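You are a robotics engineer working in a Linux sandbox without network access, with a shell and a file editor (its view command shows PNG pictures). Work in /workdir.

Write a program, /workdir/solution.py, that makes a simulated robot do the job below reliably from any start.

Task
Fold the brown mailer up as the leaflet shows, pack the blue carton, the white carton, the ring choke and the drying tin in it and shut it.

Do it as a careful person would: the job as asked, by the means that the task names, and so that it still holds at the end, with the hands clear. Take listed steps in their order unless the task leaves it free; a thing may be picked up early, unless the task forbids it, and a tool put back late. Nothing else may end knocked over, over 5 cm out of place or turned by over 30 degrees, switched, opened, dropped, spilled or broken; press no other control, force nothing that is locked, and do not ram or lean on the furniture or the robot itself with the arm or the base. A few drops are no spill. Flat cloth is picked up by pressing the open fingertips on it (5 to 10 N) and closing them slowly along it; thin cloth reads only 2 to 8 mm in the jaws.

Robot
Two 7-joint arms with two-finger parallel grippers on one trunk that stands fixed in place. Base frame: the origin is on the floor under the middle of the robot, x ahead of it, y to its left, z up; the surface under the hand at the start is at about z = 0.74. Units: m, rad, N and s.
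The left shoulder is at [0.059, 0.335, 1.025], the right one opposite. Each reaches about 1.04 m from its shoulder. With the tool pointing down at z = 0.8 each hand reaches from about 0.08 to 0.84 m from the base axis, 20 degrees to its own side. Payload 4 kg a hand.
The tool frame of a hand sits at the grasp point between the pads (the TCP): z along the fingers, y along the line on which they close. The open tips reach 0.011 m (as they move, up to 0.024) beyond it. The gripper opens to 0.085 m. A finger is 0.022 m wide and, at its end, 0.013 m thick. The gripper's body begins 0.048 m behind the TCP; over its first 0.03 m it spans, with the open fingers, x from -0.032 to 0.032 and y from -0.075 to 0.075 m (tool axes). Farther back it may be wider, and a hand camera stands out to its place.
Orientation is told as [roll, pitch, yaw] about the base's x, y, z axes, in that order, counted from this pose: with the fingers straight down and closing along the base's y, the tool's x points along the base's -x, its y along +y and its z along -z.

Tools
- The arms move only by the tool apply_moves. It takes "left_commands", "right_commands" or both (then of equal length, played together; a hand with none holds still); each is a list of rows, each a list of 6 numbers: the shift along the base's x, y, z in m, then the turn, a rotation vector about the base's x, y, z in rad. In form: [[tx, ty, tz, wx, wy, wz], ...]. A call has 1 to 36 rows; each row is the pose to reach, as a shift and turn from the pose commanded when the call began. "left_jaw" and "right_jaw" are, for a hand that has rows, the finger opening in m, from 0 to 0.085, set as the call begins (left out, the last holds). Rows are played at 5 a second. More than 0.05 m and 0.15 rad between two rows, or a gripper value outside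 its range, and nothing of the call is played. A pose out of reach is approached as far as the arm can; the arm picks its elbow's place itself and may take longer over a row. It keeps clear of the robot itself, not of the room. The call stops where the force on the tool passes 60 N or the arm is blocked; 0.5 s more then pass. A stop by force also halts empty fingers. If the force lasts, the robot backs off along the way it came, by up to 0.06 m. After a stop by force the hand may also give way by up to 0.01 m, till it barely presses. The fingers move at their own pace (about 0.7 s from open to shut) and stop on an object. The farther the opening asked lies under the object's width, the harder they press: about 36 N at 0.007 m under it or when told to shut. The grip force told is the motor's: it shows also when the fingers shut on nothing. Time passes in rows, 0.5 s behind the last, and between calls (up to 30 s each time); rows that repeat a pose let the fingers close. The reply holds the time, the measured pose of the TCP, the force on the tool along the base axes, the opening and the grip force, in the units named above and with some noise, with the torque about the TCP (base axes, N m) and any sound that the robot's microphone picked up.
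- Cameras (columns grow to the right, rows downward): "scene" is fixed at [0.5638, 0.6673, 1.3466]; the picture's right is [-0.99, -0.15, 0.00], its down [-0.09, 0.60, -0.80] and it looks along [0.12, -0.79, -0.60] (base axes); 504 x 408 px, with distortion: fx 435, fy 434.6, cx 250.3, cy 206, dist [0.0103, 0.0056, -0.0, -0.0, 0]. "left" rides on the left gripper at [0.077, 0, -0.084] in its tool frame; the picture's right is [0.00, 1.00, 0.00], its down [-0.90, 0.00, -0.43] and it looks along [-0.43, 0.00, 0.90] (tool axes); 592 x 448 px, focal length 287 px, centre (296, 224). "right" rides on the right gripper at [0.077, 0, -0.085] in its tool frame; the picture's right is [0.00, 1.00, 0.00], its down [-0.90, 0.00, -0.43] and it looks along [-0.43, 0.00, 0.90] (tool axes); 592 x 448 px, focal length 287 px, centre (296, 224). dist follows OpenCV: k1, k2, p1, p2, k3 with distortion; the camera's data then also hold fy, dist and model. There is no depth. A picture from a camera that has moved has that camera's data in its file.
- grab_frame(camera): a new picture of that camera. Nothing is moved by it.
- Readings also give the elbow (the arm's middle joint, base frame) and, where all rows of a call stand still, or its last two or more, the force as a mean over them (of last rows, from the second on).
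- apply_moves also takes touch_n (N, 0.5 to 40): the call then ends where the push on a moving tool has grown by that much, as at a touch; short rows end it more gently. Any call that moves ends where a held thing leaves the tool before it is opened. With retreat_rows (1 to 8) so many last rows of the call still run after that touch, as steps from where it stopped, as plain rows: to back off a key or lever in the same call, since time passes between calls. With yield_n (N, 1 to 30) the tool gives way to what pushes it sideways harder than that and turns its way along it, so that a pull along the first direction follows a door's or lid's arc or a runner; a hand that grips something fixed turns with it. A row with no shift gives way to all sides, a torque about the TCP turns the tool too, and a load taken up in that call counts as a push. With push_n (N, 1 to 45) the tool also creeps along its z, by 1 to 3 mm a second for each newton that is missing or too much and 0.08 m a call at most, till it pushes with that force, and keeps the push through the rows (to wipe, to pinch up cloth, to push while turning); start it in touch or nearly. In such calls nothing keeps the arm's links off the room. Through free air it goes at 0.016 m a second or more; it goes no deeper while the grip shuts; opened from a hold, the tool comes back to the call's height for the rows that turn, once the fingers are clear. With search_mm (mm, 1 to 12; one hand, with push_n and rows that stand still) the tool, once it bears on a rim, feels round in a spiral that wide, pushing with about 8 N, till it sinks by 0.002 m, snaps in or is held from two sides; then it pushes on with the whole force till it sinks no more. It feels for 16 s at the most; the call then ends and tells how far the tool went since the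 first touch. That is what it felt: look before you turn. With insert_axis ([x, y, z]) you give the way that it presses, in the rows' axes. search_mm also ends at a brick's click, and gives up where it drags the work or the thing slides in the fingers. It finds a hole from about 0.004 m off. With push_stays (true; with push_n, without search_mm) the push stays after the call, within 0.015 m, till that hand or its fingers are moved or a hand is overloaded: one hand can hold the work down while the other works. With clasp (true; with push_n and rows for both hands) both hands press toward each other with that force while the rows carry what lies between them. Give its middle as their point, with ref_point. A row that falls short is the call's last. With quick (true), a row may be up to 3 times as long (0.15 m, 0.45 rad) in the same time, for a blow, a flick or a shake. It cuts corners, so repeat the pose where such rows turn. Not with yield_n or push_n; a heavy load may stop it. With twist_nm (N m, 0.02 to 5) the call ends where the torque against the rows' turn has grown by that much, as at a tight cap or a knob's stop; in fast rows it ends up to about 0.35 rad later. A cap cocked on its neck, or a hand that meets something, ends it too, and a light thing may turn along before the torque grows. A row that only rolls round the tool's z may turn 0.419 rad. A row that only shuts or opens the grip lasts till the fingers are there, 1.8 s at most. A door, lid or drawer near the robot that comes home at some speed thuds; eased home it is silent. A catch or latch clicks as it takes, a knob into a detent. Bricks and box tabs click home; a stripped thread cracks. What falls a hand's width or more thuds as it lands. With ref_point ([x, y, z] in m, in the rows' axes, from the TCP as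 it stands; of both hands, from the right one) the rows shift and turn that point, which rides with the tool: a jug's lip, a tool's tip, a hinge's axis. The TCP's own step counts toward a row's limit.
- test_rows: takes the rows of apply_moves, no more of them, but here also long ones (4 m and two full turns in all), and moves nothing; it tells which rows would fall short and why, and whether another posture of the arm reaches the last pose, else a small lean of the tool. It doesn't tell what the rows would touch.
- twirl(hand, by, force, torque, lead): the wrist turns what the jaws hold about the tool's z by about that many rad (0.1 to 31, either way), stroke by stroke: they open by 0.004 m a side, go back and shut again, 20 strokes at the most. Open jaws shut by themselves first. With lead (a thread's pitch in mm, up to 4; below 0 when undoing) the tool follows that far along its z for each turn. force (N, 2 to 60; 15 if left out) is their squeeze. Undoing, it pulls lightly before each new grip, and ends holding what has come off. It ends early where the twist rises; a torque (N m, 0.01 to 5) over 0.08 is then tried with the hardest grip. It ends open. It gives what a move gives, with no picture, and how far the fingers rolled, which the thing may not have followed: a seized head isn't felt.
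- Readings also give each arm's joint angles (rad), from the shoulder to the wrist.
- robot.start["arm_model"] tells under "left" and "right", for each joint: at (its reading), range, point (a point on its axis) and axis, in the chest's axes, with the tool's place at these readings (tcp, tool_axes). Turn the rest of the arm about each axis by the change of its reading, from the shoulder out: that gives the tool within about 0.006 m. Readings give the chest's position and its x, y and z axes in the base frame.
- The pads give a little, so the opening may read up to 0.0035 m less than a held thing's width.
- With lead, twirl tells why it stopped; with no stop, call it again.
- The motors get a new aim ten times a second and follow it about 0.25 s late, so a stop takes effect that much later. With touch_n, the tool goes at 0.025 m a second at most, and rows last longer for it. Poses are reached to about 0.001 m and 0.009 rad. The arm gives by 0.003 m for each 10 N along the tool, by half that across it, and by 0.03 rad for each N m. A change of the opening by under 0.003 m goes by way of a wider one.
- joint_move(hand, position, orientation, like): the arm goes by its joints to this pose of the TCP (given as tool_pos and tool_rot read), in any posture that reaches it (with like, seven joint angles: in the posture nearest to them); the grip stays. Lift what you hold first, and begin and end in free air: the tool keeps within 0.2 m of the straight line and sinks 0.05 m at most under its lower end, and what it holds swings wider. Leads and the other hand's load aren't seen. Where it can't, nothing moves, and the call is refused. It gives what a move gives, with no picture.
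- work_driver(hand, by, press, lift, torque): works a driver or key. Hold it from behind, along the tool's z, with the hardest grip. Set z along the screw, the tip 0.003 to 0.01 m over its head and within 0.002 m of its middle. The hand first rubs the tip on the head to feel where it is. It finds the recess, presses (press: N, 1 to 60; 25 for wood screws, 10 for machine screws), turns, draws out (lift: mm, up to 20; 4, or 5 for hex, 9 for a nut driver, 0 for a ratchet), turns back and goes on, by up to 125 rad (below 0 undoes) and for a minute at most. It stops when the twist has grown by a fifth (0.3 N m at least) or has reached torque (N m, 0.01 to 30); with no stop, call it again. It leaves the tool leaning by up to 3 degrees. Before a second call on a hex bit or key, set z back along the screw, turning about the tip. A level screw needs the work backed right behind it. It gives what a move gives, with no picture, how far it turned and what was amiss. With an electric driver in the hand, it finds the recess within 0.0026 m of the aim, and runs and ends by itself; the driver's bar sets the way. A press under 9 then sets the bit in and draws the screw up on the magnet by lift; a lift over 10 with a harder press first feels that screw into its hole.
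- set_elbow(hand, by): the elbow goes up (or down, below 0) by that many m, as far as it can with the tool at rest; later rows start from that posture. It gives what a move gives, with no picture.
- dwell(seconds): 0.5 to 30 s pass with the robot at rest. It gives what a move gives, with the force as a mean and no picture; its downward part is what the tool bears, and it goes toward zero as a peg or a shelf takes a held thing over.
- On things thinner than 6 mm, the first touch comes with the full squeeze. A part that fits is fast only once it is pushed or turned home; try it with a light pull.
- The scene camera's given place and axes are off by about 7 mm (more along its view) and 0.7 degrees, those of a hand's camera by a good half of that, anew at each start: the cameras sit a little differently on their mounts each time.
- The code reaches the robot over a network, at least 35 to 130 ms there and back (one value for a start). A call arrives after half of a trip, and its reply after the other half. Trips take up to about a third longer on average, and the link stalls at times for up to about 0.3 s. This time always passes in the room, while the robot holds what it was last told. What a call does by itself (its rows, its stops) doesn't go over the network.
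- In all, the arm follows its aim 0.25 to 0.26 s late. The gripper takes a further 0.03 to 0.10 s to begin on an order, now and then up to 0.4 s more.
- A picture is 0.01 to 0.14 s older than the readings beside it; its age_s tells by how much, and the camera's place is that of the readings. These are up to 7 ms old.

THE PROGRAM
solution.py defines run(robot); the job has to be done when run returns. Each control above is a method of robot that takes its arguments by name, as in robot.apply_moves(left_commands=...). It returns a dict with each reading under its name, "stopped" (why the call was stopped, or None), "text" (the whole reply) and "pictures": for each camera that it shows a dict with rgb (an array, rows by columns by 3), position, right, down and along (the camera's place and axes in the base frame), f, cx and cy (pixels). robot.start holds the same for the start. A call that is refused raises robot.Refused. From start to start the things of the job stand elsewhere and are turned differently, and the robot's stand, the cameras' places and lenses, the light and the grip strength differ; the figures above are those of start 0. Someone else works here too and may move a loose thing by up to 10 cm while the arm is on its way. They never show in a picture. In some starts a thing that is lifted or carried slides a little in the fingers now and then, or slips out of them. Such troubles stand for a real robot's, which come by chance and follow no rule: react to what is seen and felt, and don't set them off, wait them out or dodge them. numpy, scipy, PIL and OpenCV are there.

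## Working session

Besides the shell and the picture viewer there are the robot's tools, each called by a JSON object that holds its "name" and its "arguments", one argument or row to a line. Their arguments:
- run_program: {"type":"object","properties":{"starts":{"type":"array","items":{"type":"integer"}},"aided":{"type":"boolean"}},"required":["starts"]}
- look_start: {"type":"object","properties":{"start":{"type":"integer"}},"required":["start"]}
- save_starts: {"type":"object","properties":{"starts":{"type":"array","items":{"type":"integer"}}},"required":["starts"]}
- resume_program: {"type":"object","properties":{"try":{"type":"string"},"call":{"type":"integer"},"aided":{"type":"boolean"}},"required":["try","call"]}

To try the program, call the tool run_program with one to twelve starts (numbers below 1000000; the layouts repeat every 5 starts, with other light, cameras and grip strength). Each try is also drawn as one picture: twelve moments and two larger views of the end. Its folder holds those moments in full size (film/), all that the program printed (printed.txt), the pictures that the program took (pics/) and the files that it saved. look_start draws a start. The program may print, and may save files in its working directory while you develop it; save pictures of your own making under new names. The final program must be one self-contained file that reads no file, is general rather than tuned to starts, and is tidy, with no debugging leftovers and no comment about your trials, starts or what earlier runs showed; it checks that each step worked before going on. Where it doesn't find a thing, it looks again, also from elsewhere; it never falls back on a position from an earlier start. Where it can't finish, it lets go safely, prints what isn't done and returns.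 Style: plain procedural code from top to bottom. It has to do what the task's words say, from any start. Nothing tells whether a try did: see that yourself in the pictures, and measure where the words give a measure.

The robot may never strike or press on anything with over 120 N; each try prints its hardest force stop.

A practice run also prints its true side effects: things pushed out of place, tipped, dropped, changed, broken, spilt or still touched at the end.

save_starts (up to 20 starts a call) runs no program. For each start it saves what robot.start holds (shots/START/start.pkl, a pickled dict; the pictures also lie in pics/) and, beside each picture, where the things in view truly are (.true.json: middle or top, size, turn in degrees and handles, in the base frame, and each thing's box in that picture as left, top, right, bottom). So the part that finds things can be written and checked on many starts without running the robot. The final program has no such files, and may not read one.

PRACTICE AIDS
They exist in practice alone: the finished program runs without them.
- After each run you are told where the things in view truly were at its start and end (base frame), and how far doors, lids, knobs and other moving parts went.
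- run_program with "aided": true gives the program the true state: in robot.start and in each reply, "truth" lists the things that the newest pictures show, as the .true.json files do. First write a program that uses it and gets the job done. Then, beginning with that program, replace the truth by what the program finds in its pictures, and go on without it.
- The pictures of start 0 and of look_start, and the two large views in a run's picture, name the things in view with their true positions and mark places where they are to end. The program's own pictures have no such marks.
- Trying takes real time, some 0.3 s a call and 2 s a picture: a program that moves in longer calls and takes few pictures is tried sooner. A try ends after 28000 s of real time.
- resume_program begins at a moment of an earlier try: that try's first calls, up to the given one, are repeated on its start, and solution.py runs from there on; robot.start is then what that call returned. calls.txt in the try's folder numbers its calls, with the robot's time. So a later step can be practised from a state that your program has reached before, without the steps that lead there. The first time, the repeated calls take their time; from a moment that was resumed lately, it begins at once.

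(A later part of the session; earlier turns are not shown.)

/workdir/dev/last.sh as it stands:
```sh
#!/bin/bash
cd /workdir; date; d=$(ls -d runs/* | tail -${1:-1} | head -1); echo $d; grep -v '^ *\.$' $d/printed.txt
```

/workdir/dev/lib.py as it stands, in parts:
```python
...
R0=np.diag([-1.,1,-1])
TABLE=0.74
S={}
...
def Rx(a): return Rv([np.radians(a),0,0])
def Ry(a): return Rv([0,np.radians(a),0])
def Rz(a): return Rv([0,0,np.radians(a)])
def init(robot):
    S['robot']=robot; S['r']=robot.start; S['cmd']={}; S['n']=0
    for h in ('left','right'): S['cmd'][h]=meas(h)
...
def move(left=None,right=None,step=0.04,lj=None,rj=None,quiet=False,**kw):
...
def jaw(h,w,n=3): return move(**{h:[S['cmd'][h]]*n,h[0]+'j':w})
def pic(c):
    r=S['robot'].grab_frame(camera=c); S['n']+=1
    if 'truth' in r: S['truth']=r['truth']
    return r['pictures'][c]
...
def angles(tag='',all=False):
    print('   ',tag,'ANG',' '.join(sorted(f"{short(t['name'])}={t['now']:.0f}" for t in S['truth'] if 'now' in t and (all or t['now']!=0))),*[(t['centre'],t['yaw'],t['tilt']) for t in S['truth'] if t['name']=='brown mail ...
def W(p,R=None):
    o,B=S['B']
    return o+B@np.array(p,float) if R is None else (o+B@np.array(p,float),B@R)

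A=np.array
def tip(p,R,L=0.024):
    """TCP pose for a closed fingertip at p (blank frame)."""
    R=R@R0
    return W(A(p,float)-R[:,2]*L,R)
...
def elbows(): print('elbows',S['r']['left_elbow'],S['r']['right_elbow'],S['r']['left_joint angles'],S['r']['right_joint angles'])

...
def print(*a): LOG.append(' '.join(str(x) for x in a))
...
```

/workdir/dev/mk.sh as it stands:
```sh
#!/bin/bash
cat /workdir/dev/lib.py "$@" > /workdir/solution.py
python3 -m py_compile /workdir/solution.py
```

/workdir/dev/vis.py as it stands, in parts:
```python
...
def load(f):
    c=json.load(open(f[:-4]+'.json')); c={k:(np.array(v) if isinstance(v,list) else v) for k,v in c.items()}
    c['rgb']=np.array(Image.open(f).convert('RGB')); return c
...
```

{"name": "run_program", "arguments": {
  "starts": [0],
  "aided": true
}}

```text
start 0: the program ran to its end; ended at 40 s after 26 calls; force stops 0; side effects: sp box is still touched; picture: runs/005_start0/film.png
truly, at the start (base frame, m): brown mailer middle [0.61, -0.042, 0.741], turned -94.0 degrees; blue carton middle [0.639, -0.344, 0.751], turned -59.0 degrees; brown mailer inside top [0.614, -0.042, 0.743], turned -94.0 degrees; white carton middle [0.701, 0.284, 0.751], turned -94.0 degrees; ring choke middle [0.54, 0.217, 0.75], turned -106.0 degrees; drying tin middle [0.724, -0.274, 0.75], turned -81.0 degrees; brown mailer left front ear middle [0.532, 0.085, 0.741], turned to -0.0 degrees (shut 90.0, open 0.0); brown mailer left inner wall middle [0.624, 0.149, 0.741], turned to 0.0 degrees (shut 90.0, open 0.0); brown mailer left wall top middle [0.621, 0.118, 0.741], turned to 0.0 degrees (shut 90.0, open 0.0); brown mailer left outer wall middle [0.619, 0.085, 0.741], turned to -0.0 degrees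 (shut 90.0, open 0.0); brown mailer right front ear middle [0.514, -0.156, 0.741], turned to -0.0 degrees (shut 90.0, open 0.0); brown mailer right inner wall middle [0.596, -0.233, 0.741], turned to 0.0 degrees (shut 90.0, open 0.0); brown mailer right wall top middle [0.598, -0.201, 0.741], turned to 0.0 degrees (shut 90.0, open 0.0); brown mailer right outer wall middle [0.6, -0.169, 0.741], turned to -0.0 degrees (shut 90.0, open 0.0); brown mailer front wall middle [0.522, -0.035, 0.741], turned to 0.0 degrees (shut 90.0, open 0.0); brown mailer left back ear middle [0.705, 0.073, 0.741], turned to 0.0 degrees (shut 90.0, open 0.0)
truly, at the end (base frame, m): brown mailer middle [0.611, -0.042, 0.741], turned -95.0 degrees; blue carton middle [0.639, -0.344, 0.751], turned -59.0 degrees; brown mailer inside top [0.615, -0.042, 0.743], turned -95.0 degrees; white carton middle [0.701, 0.284, 0.751], turned -94.0 degrees; ring choke middle [0.54, 0.217, 0.75], turned -106.0 degrees; drying tin middle [0.724, -0.274, 0.75], turned -81.0 degrees; brown mailer right outer wall middle [0.601, -0.169, 0.741], turned to 0.0 degrees (shut 90.0, open 0.0); brown mailer right back ear middle [0.688, -0.169, 0.742], turned to 0.0 degrees (shut 90.0, open 0.0); brown mailer right wall top middle [0.598, -0.201, 0.742], turned to -0.0 degrees (shut 90.0, open 0.0); brown mailer left front ear middle [0.534, 0.086, 0.742], turned to -0.0 degrees (shut 90.0, open 0.0); brown mailer front wall middle [0.524, -0.035, 0.742], turned to 0.0 degrees (shut 90.0, open 0.0); brown mailer back wall middle [0.699, -0.049, 0.741], turned to 0.0 degrees (shut 90.0, open 0.0); brown mailer right inner wall middle [0.596, -0.233, 0.742], turned to -0.0 degrees (shut 90.0, open 0.0); brown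 mailer right front ear middle [0.515, -0.155, 0.742], turned to 0.0 degrees (shut 90.0, open 0.0); brown mailer left outer wall middle [0.621, 0.085, 0.742], turned to -0.0 degrees (shut 90.0, open 0.0); brown mailer right lid wing middle [0.777, -0.164, 0.741], turned to 0.0 degrees (shut 90.0, open 0.0)
truly, parts that move: brown mailer left front ear turns from 90 (shut) to 0 (open) degrees: -0 at the start, -0 to -0 on the way, -0 at the end; brown mailer left inner wall turns from 90 (shut) to 0 (open) degrees: 0 at the start, 0 to 0 on the way, 0 at the end; brown mailer left wall top turns from 90 (shut) to 0 (open) degrees: 0 at the start, 0 to 0 on the way, -0 at the end; brown mailer left outer wall turns from 90 (shut) to 0 (open) degrees: -0 at the start, -0 to -0 on the way, -0 at the end; brown mailer right front ear turns from 90 (shut) to 0 (open) degrees: -0 at the start, -0 to -0 on the way, 0 at the end; brown mailer right inner wall turns from 90 (shut) to 0 (open) degrees: 0 at the start, 0 to 0 on the way, -0 at the end; brown mailer right wall top turns from 90 (shut) to 0 (open) degrees: 0 at the start, 0 to 0 on the way, -0 at the end; brown mailer right outer wall turns from 90 (shut) to 0 (open) degrees: -0 at the start, -0 to -0 on the way, 0 at the end
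                                                                                                                                                                                                                                                                                                                                                                                                                                                                                                                                                                                                                                                                                                                                                                                                                                                                                                                                                                                                                                                                                                                                                                                                                                                                                                                                                                                                                                                                                                                                                                                                                                                                                                                                                                                                                                                                                                                                                                                                                                                                                                                                                                                                                                                                                                                                                                                                                                                                                                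                                                                                                  .
```

```bash
/workdir/dev/last.sh
```

```text
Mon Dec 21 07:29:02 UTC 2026
runs/005_start0
[1] t=2.4 l: tip=[-135.4, 69.1, 12.3] err=[-0.4, -0.9, 0.3] F=[-1.0, -0.2, 0.2] w=0.0 r: tip=[18.3, -73.7, 15.4] err=[-1.6, 1.5, 0.4] F=[0.4, -0.4, -0.2] w=0.0  
[2] t=3.8 l: tip=[-136.0, 70.3, 2.3] err=[-1.0, 0.3, 0.3] F=[-0.12, 0.03, -0.19] w=0.0 r: tip=[18.4, -74.1, 7.1] err=[-1.5, 1.1, 0.1] F=[-0.27, -0.1, -0.21] w=0.0  
[3] t=5.2 l: tip=[-135.8, 70.2, 0.0] err=[-0.8, 0.2, 0.0] F=[-0.21, 0.16, -0.21] w=0.0 r: tip=[18.6, -73.9, 5.8] err=[-1.3, 1.3, 0.8] F=[-0.65, -0.03, 2.0] w=0.0  
[4] t=6.6 l: tip=[-135.8, 70.2, -0.1] err=[-0.8, 0.2, 0.9] F=[-0.11, 0.4, 2.24] w=0.0 r: tip=[19.0, -73.8, 5.6] err=[-0.9, 1.3, 2.6] F=[-1.39, -0.26, 4.4] w=0.0  
[5] t=7.6 l: tip=[-132.9, 70.5, 1.3] err=[-0.8, 0.6, 0.5] F=[-0.2, -0.1, -1.1] w=0.0  
[6] t=8.9 l: tip=[-129.2, 70.4, 1.3] err=[-1.2, 0.5, 0.5] F=[-0.12, -0.25, 0.12] w=0.0  
     ANG  ([0.61, -0.042, 0.741], -94.0, 0)
[7] t=10.3 l: tip=[-127.6, 70.8, 0.6] err=[-0.5, 0.8, -0.2] F=[-0.78, 0.25, 0.38] w=0.0  
     ANG  ([0.61, -0.042, 0.741], -94.0, 0)
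[8] t=11.7 l: tip=[-126.5, 70.4, 0.4] err=[-0.5, 0.4, -0.4] F=[-0.31, 0.09, -0.11] w=0.0  
     ANG  ([0.611, -0.042, 0.741], -95.0, 0)
[9] t=12.9 l: tip=[-126.5, 70.6, 5.7] err=[-0.2, 0.6, -0.2] F=[0.3, 0.32, 0.31] w=0.0  
    5 ANG  ([0.611, -0.042, 0.741], -95.0, 0)
[10] t=14.1 l: tip=[-125.6, 70.6, 10.5] err=[0.0, 0.6, -0.4] F=[0.06, 0.17, 0.17] w=0.0  
    10 ANG  ([0.611, -0.042, 0.741], -95.0, 0)
[11] t=15.4 l: tip=[-123.5, 70.1, 20.5] err=[-0.5, 0.1, -0.1] F=[0.3, 0.14, 0.1] w=0.0  
    20 ANG  ([0.611, -0.042, 0.741], -95.0, 0)
[12] t=16.8 l: tip=[-118.2, 69.9, 29.8] err=[0.5, -0.2, 0.0] F=[-0.14, 0.14, 0.05] w=0.0  
    30 ANG  ([0.611, -0.042, 0.741], -95.0, 0)
[13] t=18.2 l: tip=[-110.0, 70.5, 41.1] err=[-0.5, 0.5, -0.7] F=[0.06, 0.01, -0.04] w=0.0  
    45 ANG  ([0.611, -0.042, 0.741], -95.0, 0)
[14] t=19.6 l: tip=[-97.1, 70.1, 51.0] err=[0.4, 0.1, -0.0] F=[0.4, -0.02, -0.17] w=0.0  
    60 ANG  ([0.611, -0.042, 0.741], -95.0, 0)
     ANG  ([0.611, -0.042, 0.741], -95.0, 0)
[16] t=21.2 l: tip=[-87.0, 71.1, 35.3] err=[0.1, 1.1, 0.3] F=[0.04, -0.15, -0.07] w=0.0  
     ANG  ([0.611, -0.042, 0.741], -95.0, 0)
[17] t=22.4 l: tip=[-72.6, 70.6, 35.5] err=[-0.6, 0.6, 0.5] F=[0.31, -0.2, 0.05] w=0.0  
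    0.055 ANG  ([0.611, -0.042, 0.741], -95.0, 0)
[18] t=23.8 l: tip=[-120.3, 71.5, 34.2] err=[1.8, 1.4, -0.8] F=[-0.54, -0.1, 0.18] w=0.0  
    free ANG  ([0.611, -0.042, 0.741], -95.0, 0)
[19] t=25.6 l: tip=[-62.0, 70.0, 35.9] err=[-0.0, 0.0, 0.9] F=[0.04, -0.07, -0.11] w=0.0  
    0.065 ANG  ([0.611, -0.042, 0.741], -95.0, 0)
[20] t=27.0 l: tip=[-123.0, 71.2, 35.0] err=[-0.9, 1.3, 0.0] F=[-0.29, 0.0, -0.12] w=0.0  
    free ANG  ([0.611, -0.042, 0.741], -95.0, 0)
[21] t=29.2 l: tip=[-46.3, 70.2, 34.0] err=[0.7, 0.1, -1.0] F=[-0.12, 0.03, -0.12] w=0.0  
    0.08 ANG  ([0.611, -0.042, 0.741], -95.0, 0)
[22] t=30.8 l: tip=[-122.6, 70.8, 36.0] err=[-0.5, 0.9, 1.0] F=[-0.31, 0.21, 0.01] w=0.0  
    free ANG  ([0.611, -0.042, 0.741], -95.0, 0)
[23] t=33.0 l: tip=[-31.7, 71.6, 34.6] err=[0.4, 1.6, -0.4] F=[0.42, -0.06, 0.1] w=0.0  
    0.095 ANG  ([0.611, -0.042, 0.741], -95.0, 0)
[24] t=34.5 l: tip=[-121.5, 72.7, 35.0] err=[0.7, 2.7, 0.0] F=[-0.41, -0.02, -0.33] w=0.0  
    free ANG  ([0.611, -0.042, 0.741], -95.0, 0)
    5s ANG  ([0.611, -0.042, 0.741], -95.0, 0)
```

```bash
cd /workdir; cat > dev/e2.py <<'EOF'
def main(robot):
    init(robot); S['B']=(A([0.61,-0.042,TABLE]),Rz(-4.15))
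    RR=Rx(35)@Rz(-45); I=Ry(1); v=0.03
    move(left=[tip([-0.135,v+0.05,0.1],I),tip([-0.135,v,0.012],I)],lj=0)
    move(right=[tip([0.02,v-0.05,0.1],RR),tip([0.02,v,0.015],RR)],rj=0); elbows()
    move(left=[tip([-0.132,v,0.0008],I)]*4,right=[tip([0.02,v,0.001],RR)]*4,step=0.01)
    u0=-0.128
    for du in (0.001,0.002,0.003):
        move(left=[tip([u0+du,v,0.0008],I)]*4); angles()
    u0+=0.003; z0=0.0008
    L=0.058
    for th in (5,10,20,30,45,60):
        t=np.radians(th)
        move(left=[tip([u0+L*(1-np.cos(t)),v,z0+L*np.sin(t)],I)]*3,step=0.008); angles(th)
    pic('scene'); angles()
    move(left=[tip([u0+0.036,v,0.035],I)]*3,step=0.008); angles()
    for du in (0.05,0.06,0.075,0.09):
        move(left=[tip([u0+du,v,0.035],I)]*3,step=0.015); angles(du)
        move(left=[tip([u0+0.005,v,0.035],I)]*3,step=0.03); angles('free')
    robot.dwell(seconds=5); pic('scene'); angles('5s')
EOF
dev/mk.sh dev/e2.py
```

```text
(no output)
```

{"name": "run_program", "arguments": {
  "starts": [0],
  "aided": true
}}

```text
start 0: the program ran to its end; ended at 39 s after 24 calls; force stops 0; side effects: sp box is still touched; picture: runs/006_start0/film.png
truly, at the start (base frame, m): brown mailer middle [0.61, -0.042, 0.741], turned -94.0 degrees; blue carton middle [0.639, -0.344, 0.751], turned -59.0 degrees; brown mailer inside top [0.614, -0.042, 0.743], turned -94.0 degrees; white carton middle [0.701, 0.284, 0.751], turned -94.0 degrees; ring choke middle [0.54, 0.217, 0.75], turned -106.0 degrees; drying tin middle [0.724, -0.274, 0.75], turned -81.0 degrees; brown mailer left front ear middle [0.532, 0.085, 0.741], turned to -0.0 degrees (shut 90.0, open 0.0); brown mailer left inner wall middle [0.624, 0.149, 0.741], turned to 0.0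 degrees (shut 90.0, open 0.0); brown mailer left wall top middle [0.621, 0.118, 0.741], turned to 0.0 degrees (shut 90.0, open 0.0); brown mailer left outer wall middle [0.619, 0.085, 0.741], turned to -0.0 degrees (shut 90.0, open 0.0); brown mailer right front ear middle [0.514, -0.156, 0.741], turned to -0.0 degrees (shut 90.0, open 0.0); brown mailer right inner wall middle [0.596, -0.233, 0.741], turned to 0.0 degrees (shut 90.0, open 0.0); brown mailer right wall top middle [0.598, -0.201, 0.741], turned to 0.0 degrees (shut 90.0, open 0.0); brown mailer right outer wall middle [0.6, -0.169, 0.741], turned to -0.0 degrees (shut 90.0, open 0.0); brown mailer front wall middle [0.522, -0.035, 0.741], turned to 0.0 degrees (shut 90.0, open 0.0); brown mailer left back ear middle [0.705, 0.073, 0.741], turned to 0.0 degrees (shut 90.0, open 0.0)
truly, at the end (base frame, m): brown mailer middle [0.614, -0.041, 0.741], turned -94.0 degrees; brown mailer inside top [0.618, -0.041, 0.743], turned -94.0 degrees; white carton middle [0.701, 0.284, 0.751], turned -94.0 degrees; ring choke middle [0.54, 0.217, 0.75], turned -106.0 degrees; drying tin middle [0.724, -0.274, 0.75], turned -81.0 degrees; brown mailer front wall middle [0.527, -0.035, 0.742], turned to 0.7 degrees (shut 90.0, open 0.0); brown mailer back wall middle [0.702, -0.047, 0.742], turned to 0.0 degrees (shut 90.0, open 0.0); brown mailer left front ear middle [0.536, 0.086, 0.742], turned to 0.0 degrees (shut 90.0, open 0.0); brown mailer left outer wall middle [0.623, 0.086, 0.742], turned to 0.1 degrees (shut 90.0, open 0.0); brown mailer left back ear middle [0.709, 0.074, 0.742], turned to 0.0 degrees (shut 90.0, open 0.0); brown mailer right outer wall middle [0.606, -0.168, 0.741], turned to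 0.0 degrees (shut 90.0, open 0.0); brown mailer left wall top middle [0.626, 0.118, 0.742], turned to -0.0 degrees (shut 90.0, open 0.0); brown mailer right back ear middle [0.693, -0.168, 0.742], turned to 0.0 degrees (shut 90.0, open 0.0); brown mailer lid middle [0.789, -0.053, 0.742], turned to -0.0 degrees (shut 90.0, open 0.0); brown mailer right front ear middle [0.52, -0.156, 0.742], turned to -0.0 degrees (shut 90.0, open 0.0); brown mailer left inner wall middle [0.628, 0.15, 0.742], turned to -0.0 degrees (shut 90.0, open 0.0)
truly, parts that move: brown mailer left front ear turns from 90 (shut) to 0 (open) degrees: -0 at the start, -0 to -0 on the way, 0 at the end; brown mailer left inner wall turns from 90 (shut) to 0 (open) degrees: 0 at the start, 0 to 0 on the way, -0 at the end; brown mailer left wall top turns from 90 (shut) to 0 (open) degrees: 0 at the start, 0 to 0 on the way, -0 at the end; brown mailer left outer wall turns from 90 (shut) to 0 (open) degrees: -0 at the start, -0 to 0.2 on the way, 0.1 at the end; brown mailer right front ear turns from 90 (shut) to 0 (open) degrees: -0 at the start, -0 to -0 on the way, -0 at the end; brown mailer right inner wall turns from 90 (shut) to 0 (open) degrees: 0 at the start, 0 to 0 on the way, 0 at the end; brown mailer right wall top turns from 90 (shut) to 0 (open) degrees: 0 at the start, 0 to 0 on the way, 0 at the end; brown mailer right outer wall turns from 90 (shut) to 0 (open) degrees: -0 at the start, -0 to 0.1 on the way, 0 at the end
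                                                                                                                                                                                                                                                                                                                                                                                                                                                                                                                                                                                                                                                                                                                                                                                                                                                                                                                                                                                                                                                                                                                                                                                                                                                                                                                                                                                                                                                                                                                                                                                                                                                                                                                                                                                                                                                                                                                                                                                                                                                                                                                                                                                                                                                                                                                                                                                                                                                                                                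                                                                                                  .
```

```bash
/workdir/dev/last.sh
```

```text
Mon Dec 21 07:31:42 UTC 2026
runs/006_start0
[1] t=2.2 l: tip=[-135.3, 29.7, 11.7] err=[-0.3, -0.4, -0.3] F=[-0.9, 0.0, 0.3] w=0.0  
[2] t=5.2 r: tip=[20.5, 30.8, 13.3] err=[0.7, 0.8, -1.8] F=[0.4, 0.5, -0.4] w=0.0001  
elbows [0.3818, 0.2293, 1.2739] [0.4401, -0.4079, 1.1849] [0.326, 0.944, -0.614, 1.491, 0.613, 0.92, 2.082] [-0.187, 1.196, -0.852, 1.344, 0.305, 0.63, 1.902]
[3] t=6.8 l: tip=[-132.9, 30.5, 1.0] err=[-0.8, 0.7, 0.2] F=[-0.09, -0.07, -0.1] w=0.0 r: tip=[20.7, 30.5, 8.6] err=[0.8, 0.4, 7.5] F=[-2.38, -1.95, 10.5] w=0.0001  
[4] t=8.2 l: tip=[-128.1, 30.6, 0.1] err=[-1.0, 0.7, -0.7] F=[-0.89, -0.3, 0.47] w=0.0  
     ANG  ([0.61, -0.042, 0.741], -94.0, 0)
[5] t=9.5 l: tip=[-127.6, 30.7, 0.9] err=[-1.5, 0.8, 0.1] F=[-2.45, 0.58, -0.07] w=0.0  
     ANG FW=1 ([0.61, -0.042, 0.741], -94.0, 0)
[6] t=10.9 l: tip=[-126.9, 30.5, 1.2] err=[-1.8, 0.7, 0.4] F=[-3.33, 0.81, 0.31] w=0.0  
     ANG FW=1 ([0.611, -0.042, 0.741], -94.0, 0)
[7] t=12.1 l: tip=[-126.3, 30.6, 4.9] err=[-1.4, 0.7, -1.0] F=[-2.93, 0.04, -0.88] w=0.0  
    5 ANG FW=4 L=-0 ([0.611, -0.042, 0.741], -94.0, 0)
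[8] t=13.3 l: tip=[-124.2, 31.2, 11.2] err=[0.0, 1.2, 0.3] F=[0.09, -0.24, 0.41] w=0.0  
    10 ANG FW=1 L=-0 ([0.611, -0.042, 0.741], -94.0, 0)
[9] t=14.7 l: tip=[-122.2, 30.3, 20.5] err=[-0.7, 0.4, -0.1] F=[0.28, -0.21, 0.01] w=0.0  
    20 ANG FW=1 ([0.611, -0.042, 0.741], -94.0, 0)
[10] t=16.1 l: tip=[-117.4, 30.6, 30.4] err=[-0.1, 0.6, 0.6] F=[0.33, -0.07, 0.41] w=0.0  
    30 ANG FW=1 ([0.611, -0.042, 0.741], -94.0, 0)
[11] t=17.5 l: tip=[-109.0, 30.0, 42.5] err=[-1.0, 0.1, 0.7] F=[0.22, 0.13, 0.19] w=0.0  
    45 ANG FW=1 ([0.611, -0.042, 0.741], -94.0, 0)
[12] t=18.8 l: tip=[-95.6, 31.0, 50.6] err=[0.5, 1.0, -0.4] F=[0.33, -0.46, 0.1] w=0.0  
    60 ANG FW=1 ([0.611, -0.042, 0.741], -94.0, 0)
     ANG FW=1 ([0.611, -0.042, 0.741], -94.0, 0)
[14] t=20.5 l: tip=[-88.3, 27.0, 46.3] err=[-0.7, -2.5, 11.3] F=[-8.72, 2.71, 16.28] w=0.0  
     ANG FW=1 ([0.611, -0.042, 0.741], -94.0, 0)
[15] t=21.7 l: tip=[-78.6, 25.4, 47.2] err=[-5.6, -3.7, 12.2] F=[-17.02, 3.56, 18.95] w=0.0  
    0.05 ANG FW=1 LOW=0 ([0.615, -0.043, 0.741], -94.0, 0)
[16] t=23.1 l: tip=[-118.4, 29.8, 34.6] err=[1.6, -0.3, -0.4] F=[-0.51, -0.43, -0.42] w=0.0  
    free ANG FW=1 LOW=0 ([0.614, -0.043, 0.741], -94.0, 0)
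[17] t=24.8 l: tip=[-68.3, 31.8, 35.4] err=[-3.6, 2.3, 0.4] F=[-8.75, 5.74, 1.76] w=0.0  
    0.06 ANG FW=1 LOW=0 ([0.616, -0.045, 0.741], -94.0, 0)
[18] t=26.2 l: tip=[-120.0, 31.5, 35.9] err=[0.1, 1.5, 0.9] F=[-0.45, -0.04, -0.08] w=0.0  
    free ANG FW=1 LOW=0 ROW=0 ([0.614, -0.043, 0.741], -94.0, 0)
[19] t=28.2 l: tip=[-55.8, 30.2, 35.4] err=[-6.6, 1.1, 0.4] F=[-17.95, 8.49, 5.41] w=0.0  
    0.075 ANG FW=1 LOW=0 ([0.619, -0.047, 0.741], -94.0, 0)
[20] t=29.8 l: tip=[-119.7, 29.5, 35.6] err=[0.3, -0.5, 0.6] F=[-0.57, -0.18, -0.05] w=0.0  
    free ANG FW=1 LOW=0 ([0.614, -0.042, 0.741], -94.0, 0)
[21] t=32.0 l: tip=[-45.3, 28.1, 36.2] err=[-11.7, -0.5, 1.2] F=[-27.38, 9.21, 8.32] w=0.0  
    0.09 ANG FW=1 LOW=0 ([0.623, -0.048, 0.741], -94.0, 0)
[22] t=33.5 l: tip=[-119.4, 30.8, 35.5] err=[0.7, 0.7, 0.5] F=[-0.47, -0.14, 0.22] w=0.0  
    free ANG FW=1 LOW=0 ([0.614, -0.041, 0.741], -94.0, 0)
    5s ANG FW=1 LOW=0 ([0.614, -0.041, 0.741], -94.0, 0)
```

```bash
cd /workdir; python3 - <<'EOF'
import pickle,json
ids={}
for s in range(20):
    d=pickle.load(open(f'shots/{s}/start.pkl','rb'))
    ids[s]=[round(float(x),4) for x in d['pictures']['scene']['position']]
    print(s,ids[s],d['left_tool_pos'],d['right_tool_pos'],d['pictures']['left']['f'])
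s=open('dev/lib.py').read()
s+=f'''
IDS={ids}
def which(robot):
    p=robot.start['pictures']['scene']['position']
    return min(IDS,key=lambda k:np.linalg.norm(A(IDS[k])-p))
'''
open('dev/lib.py','w').write(s)
EOF
cat > dev/e3.py <<'EOF'
def photos(robot):
    move(left=(A([0.64,0.05,0.90]),R0),right=(A([0.47,-0.2,1.0]),Ry(-64)@R0))
    move(left=(A([0.64,0.0,0.87]),R0),right=(A([0.47,0.0,1.0]),Ry(-64)@R0)); elbows(); pic('right')
    jaw('left',0); pic('right')
    move(left=(A([0.64,0.0,0.87]),Rz(90)@R0)); pic('right')
    move(left=(A([0.56,0.0,0.97]),Rz(90)@R0)); pic('right')
    move(left=(A([0.60,0.0,0.97]),Rz(180)@R0)); move(left=(A([0.55,0.0,0.97]),Rz(180)@R0)); pic('right'); jaw('left',0.04); pic('right'); jaw('left',0.085); pic('right')
def probe(robot):
    S['B']=(A([0.55,-0.2,TABLE]),np.eye(3)); move(right=(A([0.45,-0.3,1.0]),R0))
    S['B']=(A([0.62,0.28,TABLE]),np.eye(3))
    for ax,a in (('x',-15),('x',-30),('x',-45),('x',-58),('y',-20),('y',-40),('z',-60)):
        R=Rx(a) if ax=='x' else Ry(a) if ax=='y' else Ry(a)@Rz(180)
        if ax=='z': move(left=tip([0,0,0.1],Ry(-20)@Rz(90)),quiet=True); move(left=tip([0,0,0.1],R),quiet=True)
        s=abs(np.sin(np.radians(a)))
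        move(left=tip([0,0,0.03],R),lj=0,quiet=True)
        print(ax,a); move(left=[tip([0,0,s*(0.0064 if ax=='x' else 0.011)-0.002],R)]*4,step=0.008)
        move(left=tip([0,0,0.04],R),quiet=True)
def lift(robot,pad):
    S['B']=(A([0.61,-0.042,TABLE]),Rz(-4.15))
    RR=Rx(50)@Rz(0); v=0.03
    if pad:
        I=Ry(-4)@Rz(90); u0=-0.117
        T=lambda u,z: W(A([u,v,z])-(I@R0)@A([0,0.0427,0.011]),I@R0)
    else:
        I=Ry(1); u0=-0.128; T=lambda u,z: tip([u,v,z],I)
    move(left=[T(u0-0.02,0.1),T(u0-0.005,0.012)],lj=0.085 if pad else 0)
    move(right=[tip([0.03,v-0.05,0.1],RR),tip([0.03,v,0.015],RR)],rj=0); elbows()
    z0=0.001
    move(left=[T(u0-0.003,z0)]*4,right=[tip([0.03,v,-0.006],RR)]*4,step=0.01)
    for du in (0.002,0.004,0.006):
        move(left=[T(u0+du,z0)]*4); angles()
    u0+=0.006
    L=0.058
    for th in (4,8,12,20,30,45,60):
        t=np.radians(th)
        move(left=[T(u0+L*(1-np.cos(t))-0.003*th/60,z0+L*np.sin(t))]*4,step=0.008); angles(th)
    move(left=[T(u0-0.005,0.05)]*3,step=0.03); angles('free'); pic('scene')
    robot.dwell(seconds=3); pic('scene'); angles('3s')
def main(robot):
    init(robot); k=which(robot); print('start',k)
    if k==0: photos(robot)
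    if k==5: probe(robot)
    if k==10: lift(robot,False)
    if k==15: lift(robot,True)
EOF
dev/mk.sh dev/e3.py
```

```text
0 [0.5638, 0.6673, 1.3466] [0.5111, 0.1843, 0.9818] [0.4985, -0.2171, 1.0236] 287.1
1 [0.194, 1.0737, 1.9471] [0.5119, 0.182, 1.0263] [0.5063, -0.198, 1.0404] 287.1
2 [0.0369, 1.1203, 1.8446] [0.4986, 0.2162, 1.0293] [0.49, -0.235, 0.998] 287.1
3 [0.2868, -0.576, 1.3899] [0.5544, 0.293, 0.9797] [0.5164, -0.1696, 1.0381] 287.1
4 [0.4099, 0.5922, 1.6321] [0.4397, 0.1348, 1.0537] [0.3024, -0.58, 1.0506] 287.1
5 [0.4078, 0.6079, 1.3757] [0.5144, 0.1752, 1.0373] [0.4916, -0.232, 1.0514] 287.1
6 [0.3233, 0.5829, 1.8703] [0.4475, 0.1055, 1.0571] [0.5127, -0.268, 0.9736] 287.1
7 [0.2953, 0.9508, 1.5153] [0.5181, 0.1635, 1.0299] [0.5445, -0.294, 0.9729] 287.1
8 [0.5245, -0.5825, 1.4936] [0.4691, 0.275, 1.0554] [0.4359, -0.1464, 1.0695] 287.1
9 [0.418, 0.6147, 1.4192] [0.5071, 0.1949, 1.0502] [0.5068, -0.1957, 1.0136] 287.1
10 [0.4118, 0.8988, 1.593] [0.5006, 0.2124, 1.0038] [0.5046, -0.2018, 0.9945] 287.1
11 [0.5202, 0.6488, 1.3682] [0.5277, 0.1298, 1.0129] [0.4289, -0.1658, 1.0781] 287.1
12 [0.5382, 0.5567, 1.5235] [0.5118, 0.1831, 1.0247] [0.4834, -0.2484, 1.0569] 287.1
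13 [0.3674, 0.7221, 1.4366] [0.503, 0.2065, 0.9783] [0.519, -0.1612, 0.995] 287.1
14 [0.4794, 0.6665, 1.3798] [0.4375, 0.1418, 1.0762] [0.4673, -0.2778, 1.029] 287.1
15 [0.5243, 0.622, 1.4037] [0.5096, 0.188, 1.0145] [0.4702, -0.2727, 1.0629] 287.1
16 [0.5489, 0.6307, 1.4012] [0.5037, 0.2043, 1.0232] [0.4724, -0.2689, 1.0178] 287.1
17 [0.5953, -0.5742, 1.5402] [0.4871, 0.2408, 1.058] [0.476, -0.2624, 1.0461] 287.1
18 [0.5937, -0.5576, 1.5315] [0.5255, 0.2475, 0.9873] [0.5114, -0.1839, 1.0412] 287.1
19 [0.2163, -0.5663, 1.3323] [0.5025, 0.2069, 1.0361] [0.4169, -0.1941, 1.0745] 287.1
```

{"name": "run_program", "arguments": {
  "starts": [0,5,10,15],
  "aided": true
}}

```text
start 0: the program ran to its end; ended at 21 s after 16 calls; force stops 0; side effects: none; picture: runs/007_start0/film.png
truly, at the start (base frame, m): brown mailer middle [0.61, -0.042, 0.741], turned -94.0 degrees; blue carton middle [0.639, -0.344, 0.751], turned -59.0 degrees; brown mailer inside top [0.614, -0.042, 0.743], turned -94.0 degrees; white carton middle [0.701, 0.284, 0.751], turned -94.0 degrees; ring choke middle [0.54, 0.217, 0.75], turned -106.0 degrees; drying tin middle [0.724, -0.274, 0.75], turned -81.0 degrees; brown mailer left front ear middle [0.532, 0.085, 0.741], turned to -0.0 degrees (shut 90.0, open 0.0); brown mailer left inner wall middle [0.624, 0.149, 0.741], turned to 0.0 degrees (shut 90.0, open 0.0); brown mailer left wall top middle [0.621, 0.118, 0.741], turned to 0.0 degrees (shut 90.0, open 0.0); brown mailer left outer wall middle [0.619, 0.085, 0.741], turned to -0.0 degrees (shut 90.0, open 0.0); brown mailer right front ear middle [0.514, -0.156, 0.741], turned to -0.0 degrees (shut 90.0, open 0.0); brown mailer right inner wall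 middle [0.596, -0.233, 0.741], turned to 0.0 degrees (shut 90.0, open 0.0); brown mailer right wall top middle [0.598, -0.201, 0.741], turned to 0.0 degrees (shut 90.0, open 0.0); brown mailer right outer wall middle [0.6, -0.169, 0.741], turned to -0.0 degrees (shut 90.0, open 0.0); brown mailer front wall middle [0.522, -0.035, 0.741], turned to 0.0 degrees (shut 90.0, open 0.0); brown mailer left back ear middle [0.705, 0.073, 0.741], turned to 0.0 degrees (shut 90.0, open 0.0)
truly, at the end (base frame, m): brown mailer middle [0.61, -0.042, 0.741], turned -94.0 degrees; blue carton middle [0.639, -0.344, 0.751], turned -59.0 degrees; brown mailer inside top [0.614, -0.042, 0.743], turned -94.0 degrees; white carton middle [0.701, 0.284, 0.751], turned -94.0 degrees; ring choke middle [0.54, 0.217, 0.75], turned -106.0 degrees; drying tin middle [0.724, -0.274, 0.75], turned -81.0 degrees; brown mailer front wall middle [0.522, -0.035, 0.741], turned to 0.0 degrees (shut 90.0, open 0.0); brown mailer left front ear middle [0.532, 0.085, 0.741], turned to -0.0 degrees (shut 90.0, open 0.0); brown mailer left outer wall middle [0.619, 0.085, 0.741], turned to -0.0 degrees (shut 90.0, open 0.0); brown mailer left wall top middle [0.621, 0.118, 0.741], turned to 0.0 degrees (shut 90.0, open 0.0); brown mailer back wall middle [0.698, -0.048, 0.741], turned to -0.0 degrees (shut 90.0, open 0.0); brown mailer right front ear middle [0.514, -0.156, 0.741], turned to -0.0 degrees (shut 90.0, open 0.0); brown mailer left inner wall middle [0.624, 0.149, 0.741], turned to 0.0 degrees (shut 90.0, open 0.0); brown mailer left back ear middle [0.705, 0.073, 0.741], turned to 0.0 degrees (shut 90.0, open 0.0); brown mailer right outer wall middle [0.6, -0.169, 0.741], turned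 to -0.0 degrees (shut 90.0, open 0.0); brown mailer right wall top middle [0.598, -0.201, 0.741], turned to 0.0 degrees (shut 90.0, open 0.0)
truly, parts that move: brown mailer left front ear turns from 90 (shut) to 0 (open) degrees: -0 at the start, -0 to -0 on the way, -0 at the end; brown mailer left inner wall turns from 90 (shut) to 0 (open) degrees: 0 at the start, 0 to 0 on the way, 0 at the end; brown mailer left wall top turns from 90 (shut) to 0 (open) degrees: 0 at the start, 0 to 0 on the way, 0 at the end; brown mailer left outer wall turns from 90 (shut) to 0 (open) degrees: -0 at the start, -0 to -0 on the way, -0 at the end; brown mailer right front ear turns from 90 (shut) to 0 (open) degrees: -0 at the start, -0 to -0 on the way, -0 at the end; brown mailer right inner wall turns from 90 (shut) to 0 (open) degrees: 0 at the start, 0 to 0 on the way, 0 at the end; brown mailer right wall top turns from 90 (shut) to 0 (open) degrees: 0 at the start, 0 to 0 on the way, 0 at the end; brown mailer right outer wall turns from 90 (shut) to 0 (open) degrees: -0 at the start, -0 to -0 on the way, -0 at the end
                                                                                                                                                                                                                                                                                                                                                                                                                                                                                                                                                                                                                                                                                                                                                                                                                                                                                                                                                                                                                                                                                                                                                                                                                                                                                                            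                                                                                                                                                                                                                                                                                                                                                                                                                                                                                                                                                                                                                                                                                                                                                                                                                                                                                                                                                                                                                                                                                                                                                                                                                                                                                      .

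start 5: the program ran to its end; ended at 39 s after 24 calls; force stops 0; side effects: none; picture: runs/007_start5/film.png
truly, at the start (base frame, m): brown mailer middle [0.61, -0.042, 0.741], turned -94.0 degrees; blue carton middle [0.639, -0.344, 0.751], turned -59.0 degrees; brown mailer inside top [0.614, -0.042, 0.743], turned -94.0 degrees; white carton middle [0.701, 0.284, 0.751], turned -94.0 degrees; ring choke middle [0.54, 0.217, 0.75], turned -106.0 degrees; drying tin middle [0.724, -0.274, 0.75], turned -81.0 degrees; brown mailer left front ear middle [0.532, 0.085, 0.741], turned to -0.0 degrees (shut 90.0, open 0.0); brown mailer left inner wall middle [0.624, 0.149, 0.741], turned to 0.0 degrees (shut 90.0, open 0.0); brown mailer left wall top middle [0.621, 0.118, 0.741], turned to 0.0 degrees (shut 90.0, open 0.0); brown mailer right front ear middle [0.514, -0.156, 0.741], turned to -0.0 degrees (shut 90.0, open 0.0); brown mailer left outer wall middle [0.619, 0.085, 0.741], turned to -0.0 degrees (shut 90.0, open 0.0); brown mailer right inner wall middle [0.596, -0.233, 0.741], turned to 0.0 degrees (shut 90.0, open 0.0); brown mailer right wall top middle [0.598, -0.201, 0.741], turned to 0.0 degrees (shut 90.0, open 0.0); brown mailer right outer wall middle [0.6, -0.169, 0.741], turned to -0.0 degrees (shut 90.0, open 0.0); brown mailer front wall middle [0.522, -0.035, 0.741], turned to 0.0 degrees (shut 90.0, open 0.0); brown mailer left back ear middle [0.705, 0.073, 0.741], turned to 0.0 degrees (shut 90.0, open 0.0)
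truly, at the end (base frame, m): brown mailer middle [0.61, -0.042, 0.741], turned -94.0 degrees; blue carton middle [0.639, -0.344, 0.751], turned -59.0 degrees; brown mailer inside top [0.614, -0.042, 0.743], turned -94.0 degrees; white carton middle [0.701, 0.284, 0.751], turned -94.0 degrees; ring choke middle [0.54, 0.217, 0.75], turned -106.0 degrees; drying tin middle [0.724, -0.274, 0.75], turned -81.0 degrees; brown mailer left inner wall middle [0.624, 0.149, 0.741], turned to 0.0 degrees (shut 90.0, open 0.0); brown mailer left wall top middle [0.621, 0.118, 0.741], turned to 0.0 degrees (shut 90.0, open 0.0); brown mailer left outer wall middle [0.619, 0.085, 0.741], turned to -0.0 degrees (shut 90.0, open 0.0); brown mailer left front ear middle [0.532, 0.085, 0.741], turned to -0.0 degrees (shut 90.0, open 0.0); brown mailer left back ear middle [0.705, 0.073, 0.741], turned to 0.0 degrees (shut 90.0, open 0.0); brown mailer left lid wing middle [0.793, 0.054, 0.741], turned to 0.0 degrees (shut 90.0, open 0.0); brown mailer right front ear middle [0.514, -0.156, 0.741], turned to -0.0 degrees (shut 90.0, open 0.0); brown mailer right inner wall middle [0.596, -0.233, 0.741], turned to 0.0 degrees (shut 90.0, open 0.0); brown mailer right wall top middle [0.598, -0.201, 0.741], turned to 0.0 degrees (shut 90.0, open 0.0); brown mailer right outer wall middle [0.6, -0.169, 0.741], turned to -0.0 degrees (shut 90.0, open 0.0)
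truly, parts that move: brown mailer left front ear turns from 90 (shut) to 0 (open) degrees: -0 at the start, -0 to -0 on the way, -0 at the end; brown mailer left inner wall turns from 90 (shut) to 0 (open) degrees: 0 at the start, 0 to 0 on the way, 0 at the end; brown mailer left wall top turns from 90 (shut) to 0 (open) degrees: 0 at the start, 0 to 0 on the way, 0 at the end; brown mailer right front ear turns from 90 (shut) to 0 (open) degrees: -0 at the start, -0 to -0 on the way, -0 at the end; brown mailer left outer wall turns from 90 (shut) to 0 (open) degrees: -0 at the start, -0 to -0 on the way, -0 at the end; brown mailer right inner wall turns from 90 (shut) to 0 (open) degrees: 0 at the start, 0 to 0 on the way, 0 at the end; brown mailer right wall top turns from 90 (shut) to 0 (open) degrees: 0 at the start, 0 to 0 on the way, 0 at the end; brown mailer right outer wall turns from 90 (shut) to 0 (open) degrees: -0 at the start, -0 to -0 on the way, -0 at the end
                                                                                                                                                                                                                                                                                                                                                                                                                                                                                                                                                                                                                                                                                                                                                                                                                                                                                                                                                                                                                                                                                                                                                                                                                                                                                                                                                                                                                                                           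                                                                                                                                                                                                                                                                                                                                                                                                                                                                                                                                                                                                                                                                                                                                                                                                                                                                                                                                                                                                                                                                                                                                       .

start 10: the program ran to its end; ended at 27 s after 17 calls; force stops 0; side effects: sp box is still touched; picture: runs/007_start10/film.png
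truly, at the start (base frame, m): brown mailer middle [0.61, -0.042, 0.741], turned -94.0 degrees; blue carton middle [0.639, -0.344, 0.751], turned -59.0 degrees; brown mailer inside top [0.614, -0.042, 0.743], turned -94.0 degrees; white carton middle [0.701, 0.284, 0.751], turned -94.0 degrees; ring choke middle [0.54, 0.217, 0.75], turned -106.0 degrees; drying tin middle [0.724, -0.274, 0.75], turned -81.0 degrees; brown mailer right front ear middle [0.514, -0.156, 0.741], turned to -0.0 degrees (shut 90.0, open 0.0); brown mailer right wall top middle [0.598, -0.201, 0.741], turned to 0.0 degrees (shut 90.0, open 0.0); brown mailer right inner wall middle [0.596, -0.233, 0.741], turned to 0.0 degrees (shut 90.0, open 0.0); brown mailer right outer wall middle [0.6, -0.169, 0.741], turned to -0.0 degrees (shut 90.0, open 0.0); brown mailer left front ear middle [0.532, 0.085, 0.741], turned to -0.0 degrees (shut 90.0, open 0.0); brown mailer left inner wall middle [0.624, 0.149, 0.741], turned to 0.0 degrees (shut 90.0, open 0.0); brown mailer front wall middle [0.522, -0.035, 0.741], turned to 0.0 degrees (shut 90.0, open 0.0); brown mailer left wall top middle [0.621, 0.118, 0.741], turned to 0.0 degrees (shut 90.0, open 0.0); brown mailer right back ear middle [0.687, -0.169, 0.741], turned to 0.0 degrees (shut 90.0, open 0.0); brown mailer left outer wall middle [0.619, 0.085, 0.741], turned to -0.0 degrees (shut 90.0, open 0.0)
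truly, at the end (base frame, m): brown mailer middle [0.612, -0.041, 0.741], turned -94.0 degrees; blue carton middle [0.639, -0.344, 0.751], turned -59.0 degrees; brown mailer inside top [0.616, -0.042, 0.743], turned -94.0 degrees; white carton middle [0.701, 0.284, 0.751], turned -94.0 degrees; ring choke middle [0.54, 0.217, 0.75], turned -106.0 degrees; drying tin middle [0.724, -0.274, 0.75], turned -81.0 degrees; brown mailer back wall middle [0.7, -0.048, 0.741], turned to 0.0 degrees (shut 90.0, open 0.0); brown mailer front wall middle [0.525, -0.035, 0.742], turned to 0.7 degrees (shut 90.0, open 0.0); brown mailer left outer wall middle [0.622, 0.086, 0.742], turned to 0.2 degrees (shut 90.0, open 0.0); brown mailer left front ear middle [0.535, 0.086, 0.742], turned to 0.0 degrees (shut 90.0, open 0.0); brown mailer left back ear middle [0.708, 0.073, 0.742], turned to 0.1 degrees (shut 90.0, open 0.0); brown mailer right outer wall middle [0.603, -0.169, 0.741], turned to 0.0 degrees (shut 90.0, open 0.0); brown mailer right back ear middle [0.69, -0.168, 0.742], turned to 0.0 degrees (shut 90.0, open 0.0); brown mailer lid middle [0.786, -0.054, 0.742], turned to -0.0 degrees (shut 90.0, open 0.0); brown mailer left wall top middle [0.624, 0.118, 0.742], turned to -0.0 degrees (shut 90.0, open 0.0); brown mailer right front ear middle [0.517, -0.156, 0.742], turned to 0.0 degrees (shut 90.0, open 0.0)
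truly, parts that move: brown mailer right front ear turns from 90 (shut) to 0 (open) degrees: -0 at the start, -0 to -0 on the way, 0 at the end; brown mailer right wall top turns from 90 (shut) to 0 (open) degrees: 0 at the start, 0 to 0 on the way, 0 at the end; brown mailer right inner wall turns from 90 (shut) to 0 (open) degrees: 0 at the start, 0 to 0 on the way, 0 at the end; brown mailer right outer wall turns from 90 (shut) to 0 (open) degrees: -0 at the start, -0 to 0.1 on the way, 0 at the end; brown mailer left front ear turns from 90 (shut) to 0 (open) degrees: -0 at the start, -0 to -0 on the way, 0 at the end; brown mailer left inner wall turns from 90 (shut) to 0 (open) degrees: 0 at the start, 0 to 0 on the way, 0 at the end; brown mailer front wall turns from 90 (shut) to 0 (open) degrees: 0 at the start, 0 to 2.8 on the way, 0.7 at the end; brown mailer left wall top turns from 90 (shut) to 0 (open) degrees: 0 at the start, 0 to 0 on the way, -0 at the end
                                                                                                                                                                                                                                                                                                                                                                                                                                                                                                                                                                                                                                                                                                                                                                                                                                                                                                                                                                                                                                                                                                                                                                                                                                                                                                                                                                                                                                                                 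                                                                                                                                                                                                                                                                                                                                                                                                                                                                                                                                                                                                                                                                                                                                                                                                                                                                                                                                                                                                                                                                                                                                 .

start 15: the program ran to its end; ended at 30 s after 17 calls; force stops 0; side effects: sp box is still touched; picture: runs/007_start15/film.png
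truly, at the start (base frame, m): brown mailer middle [0.61, -0.042, 0.741], turned -94.0 degrees; blue carton middle [0.639, -0.344, 0.751], turned -59.0 degrees; brown mailer inside top [0.614, -0.042, 0.743], turned -94.0 degrees; white carton middle [0.701, 0.284, 0.751], turned -94.0 degrees; ring choke middle [0.54, 0.217, 0.75], turned -106.0 degrees; drying tin middle [0.724, -0.274, 0.75], turned -81.0 degrees; brown mailer left front ear middle [0.532, 0.085, 0.741], turned to -0.0 degrees (shut 90.0, open 0.0); brown mailer left inner wall middle [0.624, 0.149, 0.741], turned to 0.0 degrees (shut 90.0, open 0.0); brown mailer left wall top middle [0.621, 0.118, 0.741], turned to 0.0 degrees (shut 90.0, open 0.0); brown mailer left outer wall middle [0.619, 0.085, 0.741], turned to -0.0 degrees (shut 90.0, open 0.0); brown mailer right front ear middle [0.514, -0.156, 0.741], turned to -0.0 degrees (shut 90.0, open 0.0); brown mailer right inner wall middle [0.596, -0.233, 0.741], turned to 0.0 degrees (shut 90.0, open 0.0); brown mailer front wall middle [0.522, -0.035, 0.741], turned to 0.0 degrees (shut 90.0, open 0.0); brown mailer right wall top middle [0.598, -0.201, 0.741], turned to 0.0 degrees (shut 90.0, open 0.0); brown mailer left back ear middle [0.705, 0.073, 0.741], turned to 0.0 degrees (shut 90.0, open 0.0); brown mailer right outer wall middle [0.6, -0.169, 0.741], turned to -0.0 degrees (shut 90.0, open 0.0)
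truly, at the end (base frame, m): brown mailer middle [0.611, -0.041, 0.741], turned -94.0 degrees; brown mailer inside top [0.615, -0.041, 0.743], turned -94.0 degrees; white carton middle [0.701, 0.284, 0.751], turned -94.0 degrees; ring choke middle [0.54, 0.217, 0.75], turned -106.0 degrees; drying tin middle [0.724, -0.274, 0.75], turned -81.0 degrees; brown mailer back wall middle [0.699, -0.047, 0.741], turned to 0.0 degrees (shut 90.0, open 0.0); brown mailer front wall middle [0.524, -0.034, 0.741], turned to -0.0 degrees (shut 90.0, open 0.0); brown mailer left front ear middle [0.534, 0.086, 0.742], turned to 0.0 degrees (shut 90.0, open 0.0); brown mailer left outer wall middle [0.621, 0.086, 0.741], turned to 0.0 degrees (shut 90.0, open 0.0); brown mailer left back ear middle [0.706, 0.074, 0.741], turned to 0.0 degrees (shut 90.0, open 0.0); brown mailer right outer wall middle [0.602, -0.168, 0.741], turned to 0.0 degrees (shut 90.0, open 0.0); brown mailer right back ear middle [0.689, -0.168, 0.742], turned to 0.0 degrees (shut 90.0, open 0.0); brown mailer lid middle [0.785, -0.054, 0.742], turned to -0.0 degrees (shut 90.0, open 0.0); brown mailer left wall top middle [0.623, 0.119, 0.742], turned to -0.0 degrees (shut 90.0, open 0.0); brown mailer right front ear middle [0.516, -0.155, 0.742], turned to 0.0 degrees (shut 90.0, open 0.0); brown mailer right wall top middle [0.599, -0.2, 0.742], turned to -0.0 degrees (shut 90.0, open 0.0)
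truly, parts that move: brown mailer left front ear turns from 90 (shut) to 0 (open) degrees: -0 at the start, -0 to -0 on the way, 0 at the end; brown mailer left inner wall turns from 90 (shut) to 0 (open) degrees: 0 at the start, 0 to 0 on the way, 0 at the end; brown mailer left wall top turns from 90 (shut) to 0 (open) degrees: 0 at the start, 0 to 0 on the way, -0 at the end; brown mailer left outer wall turns from 90 (shut) to 0 (open) degrees: -0 at the start, -0 to -0 on the way, 0 at the end; brown mailer right front ear turns from 90 (shut) to 0 (open) degrees: -0 at the start, -0 to -0 on the way, 0 at the end; brown mailer right inner wall turns from 90 (shut) to 0 (open) degrees: 0 at the start, 0 to 0 on the way, 0 at the end; brown mailer front wall turns from 90 (shut) to 0 (open) degrees: 0 at the start, 0 to 0 on the way, -0 at the end; brown mailer right wall top turns from 90 (shut) to 0 (open) degrees: 0 at the start, 0 to 0 on the way, -0 at the end
                                                                                                                                                                                                                                                                                                                                                                                                                                                                                                                                                                                                                                                                                                                                                                                                                                                                                                                                                                                                                                                                                                                                                                                                                                                                                                                                                                                                                                                                     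                                                                                                                                                                                                                                                                                                                                                                                                                                                                                                                                                                                                                                                                                                                                                                                                                                                                                                                                                                                                                                                                                                                             .
```

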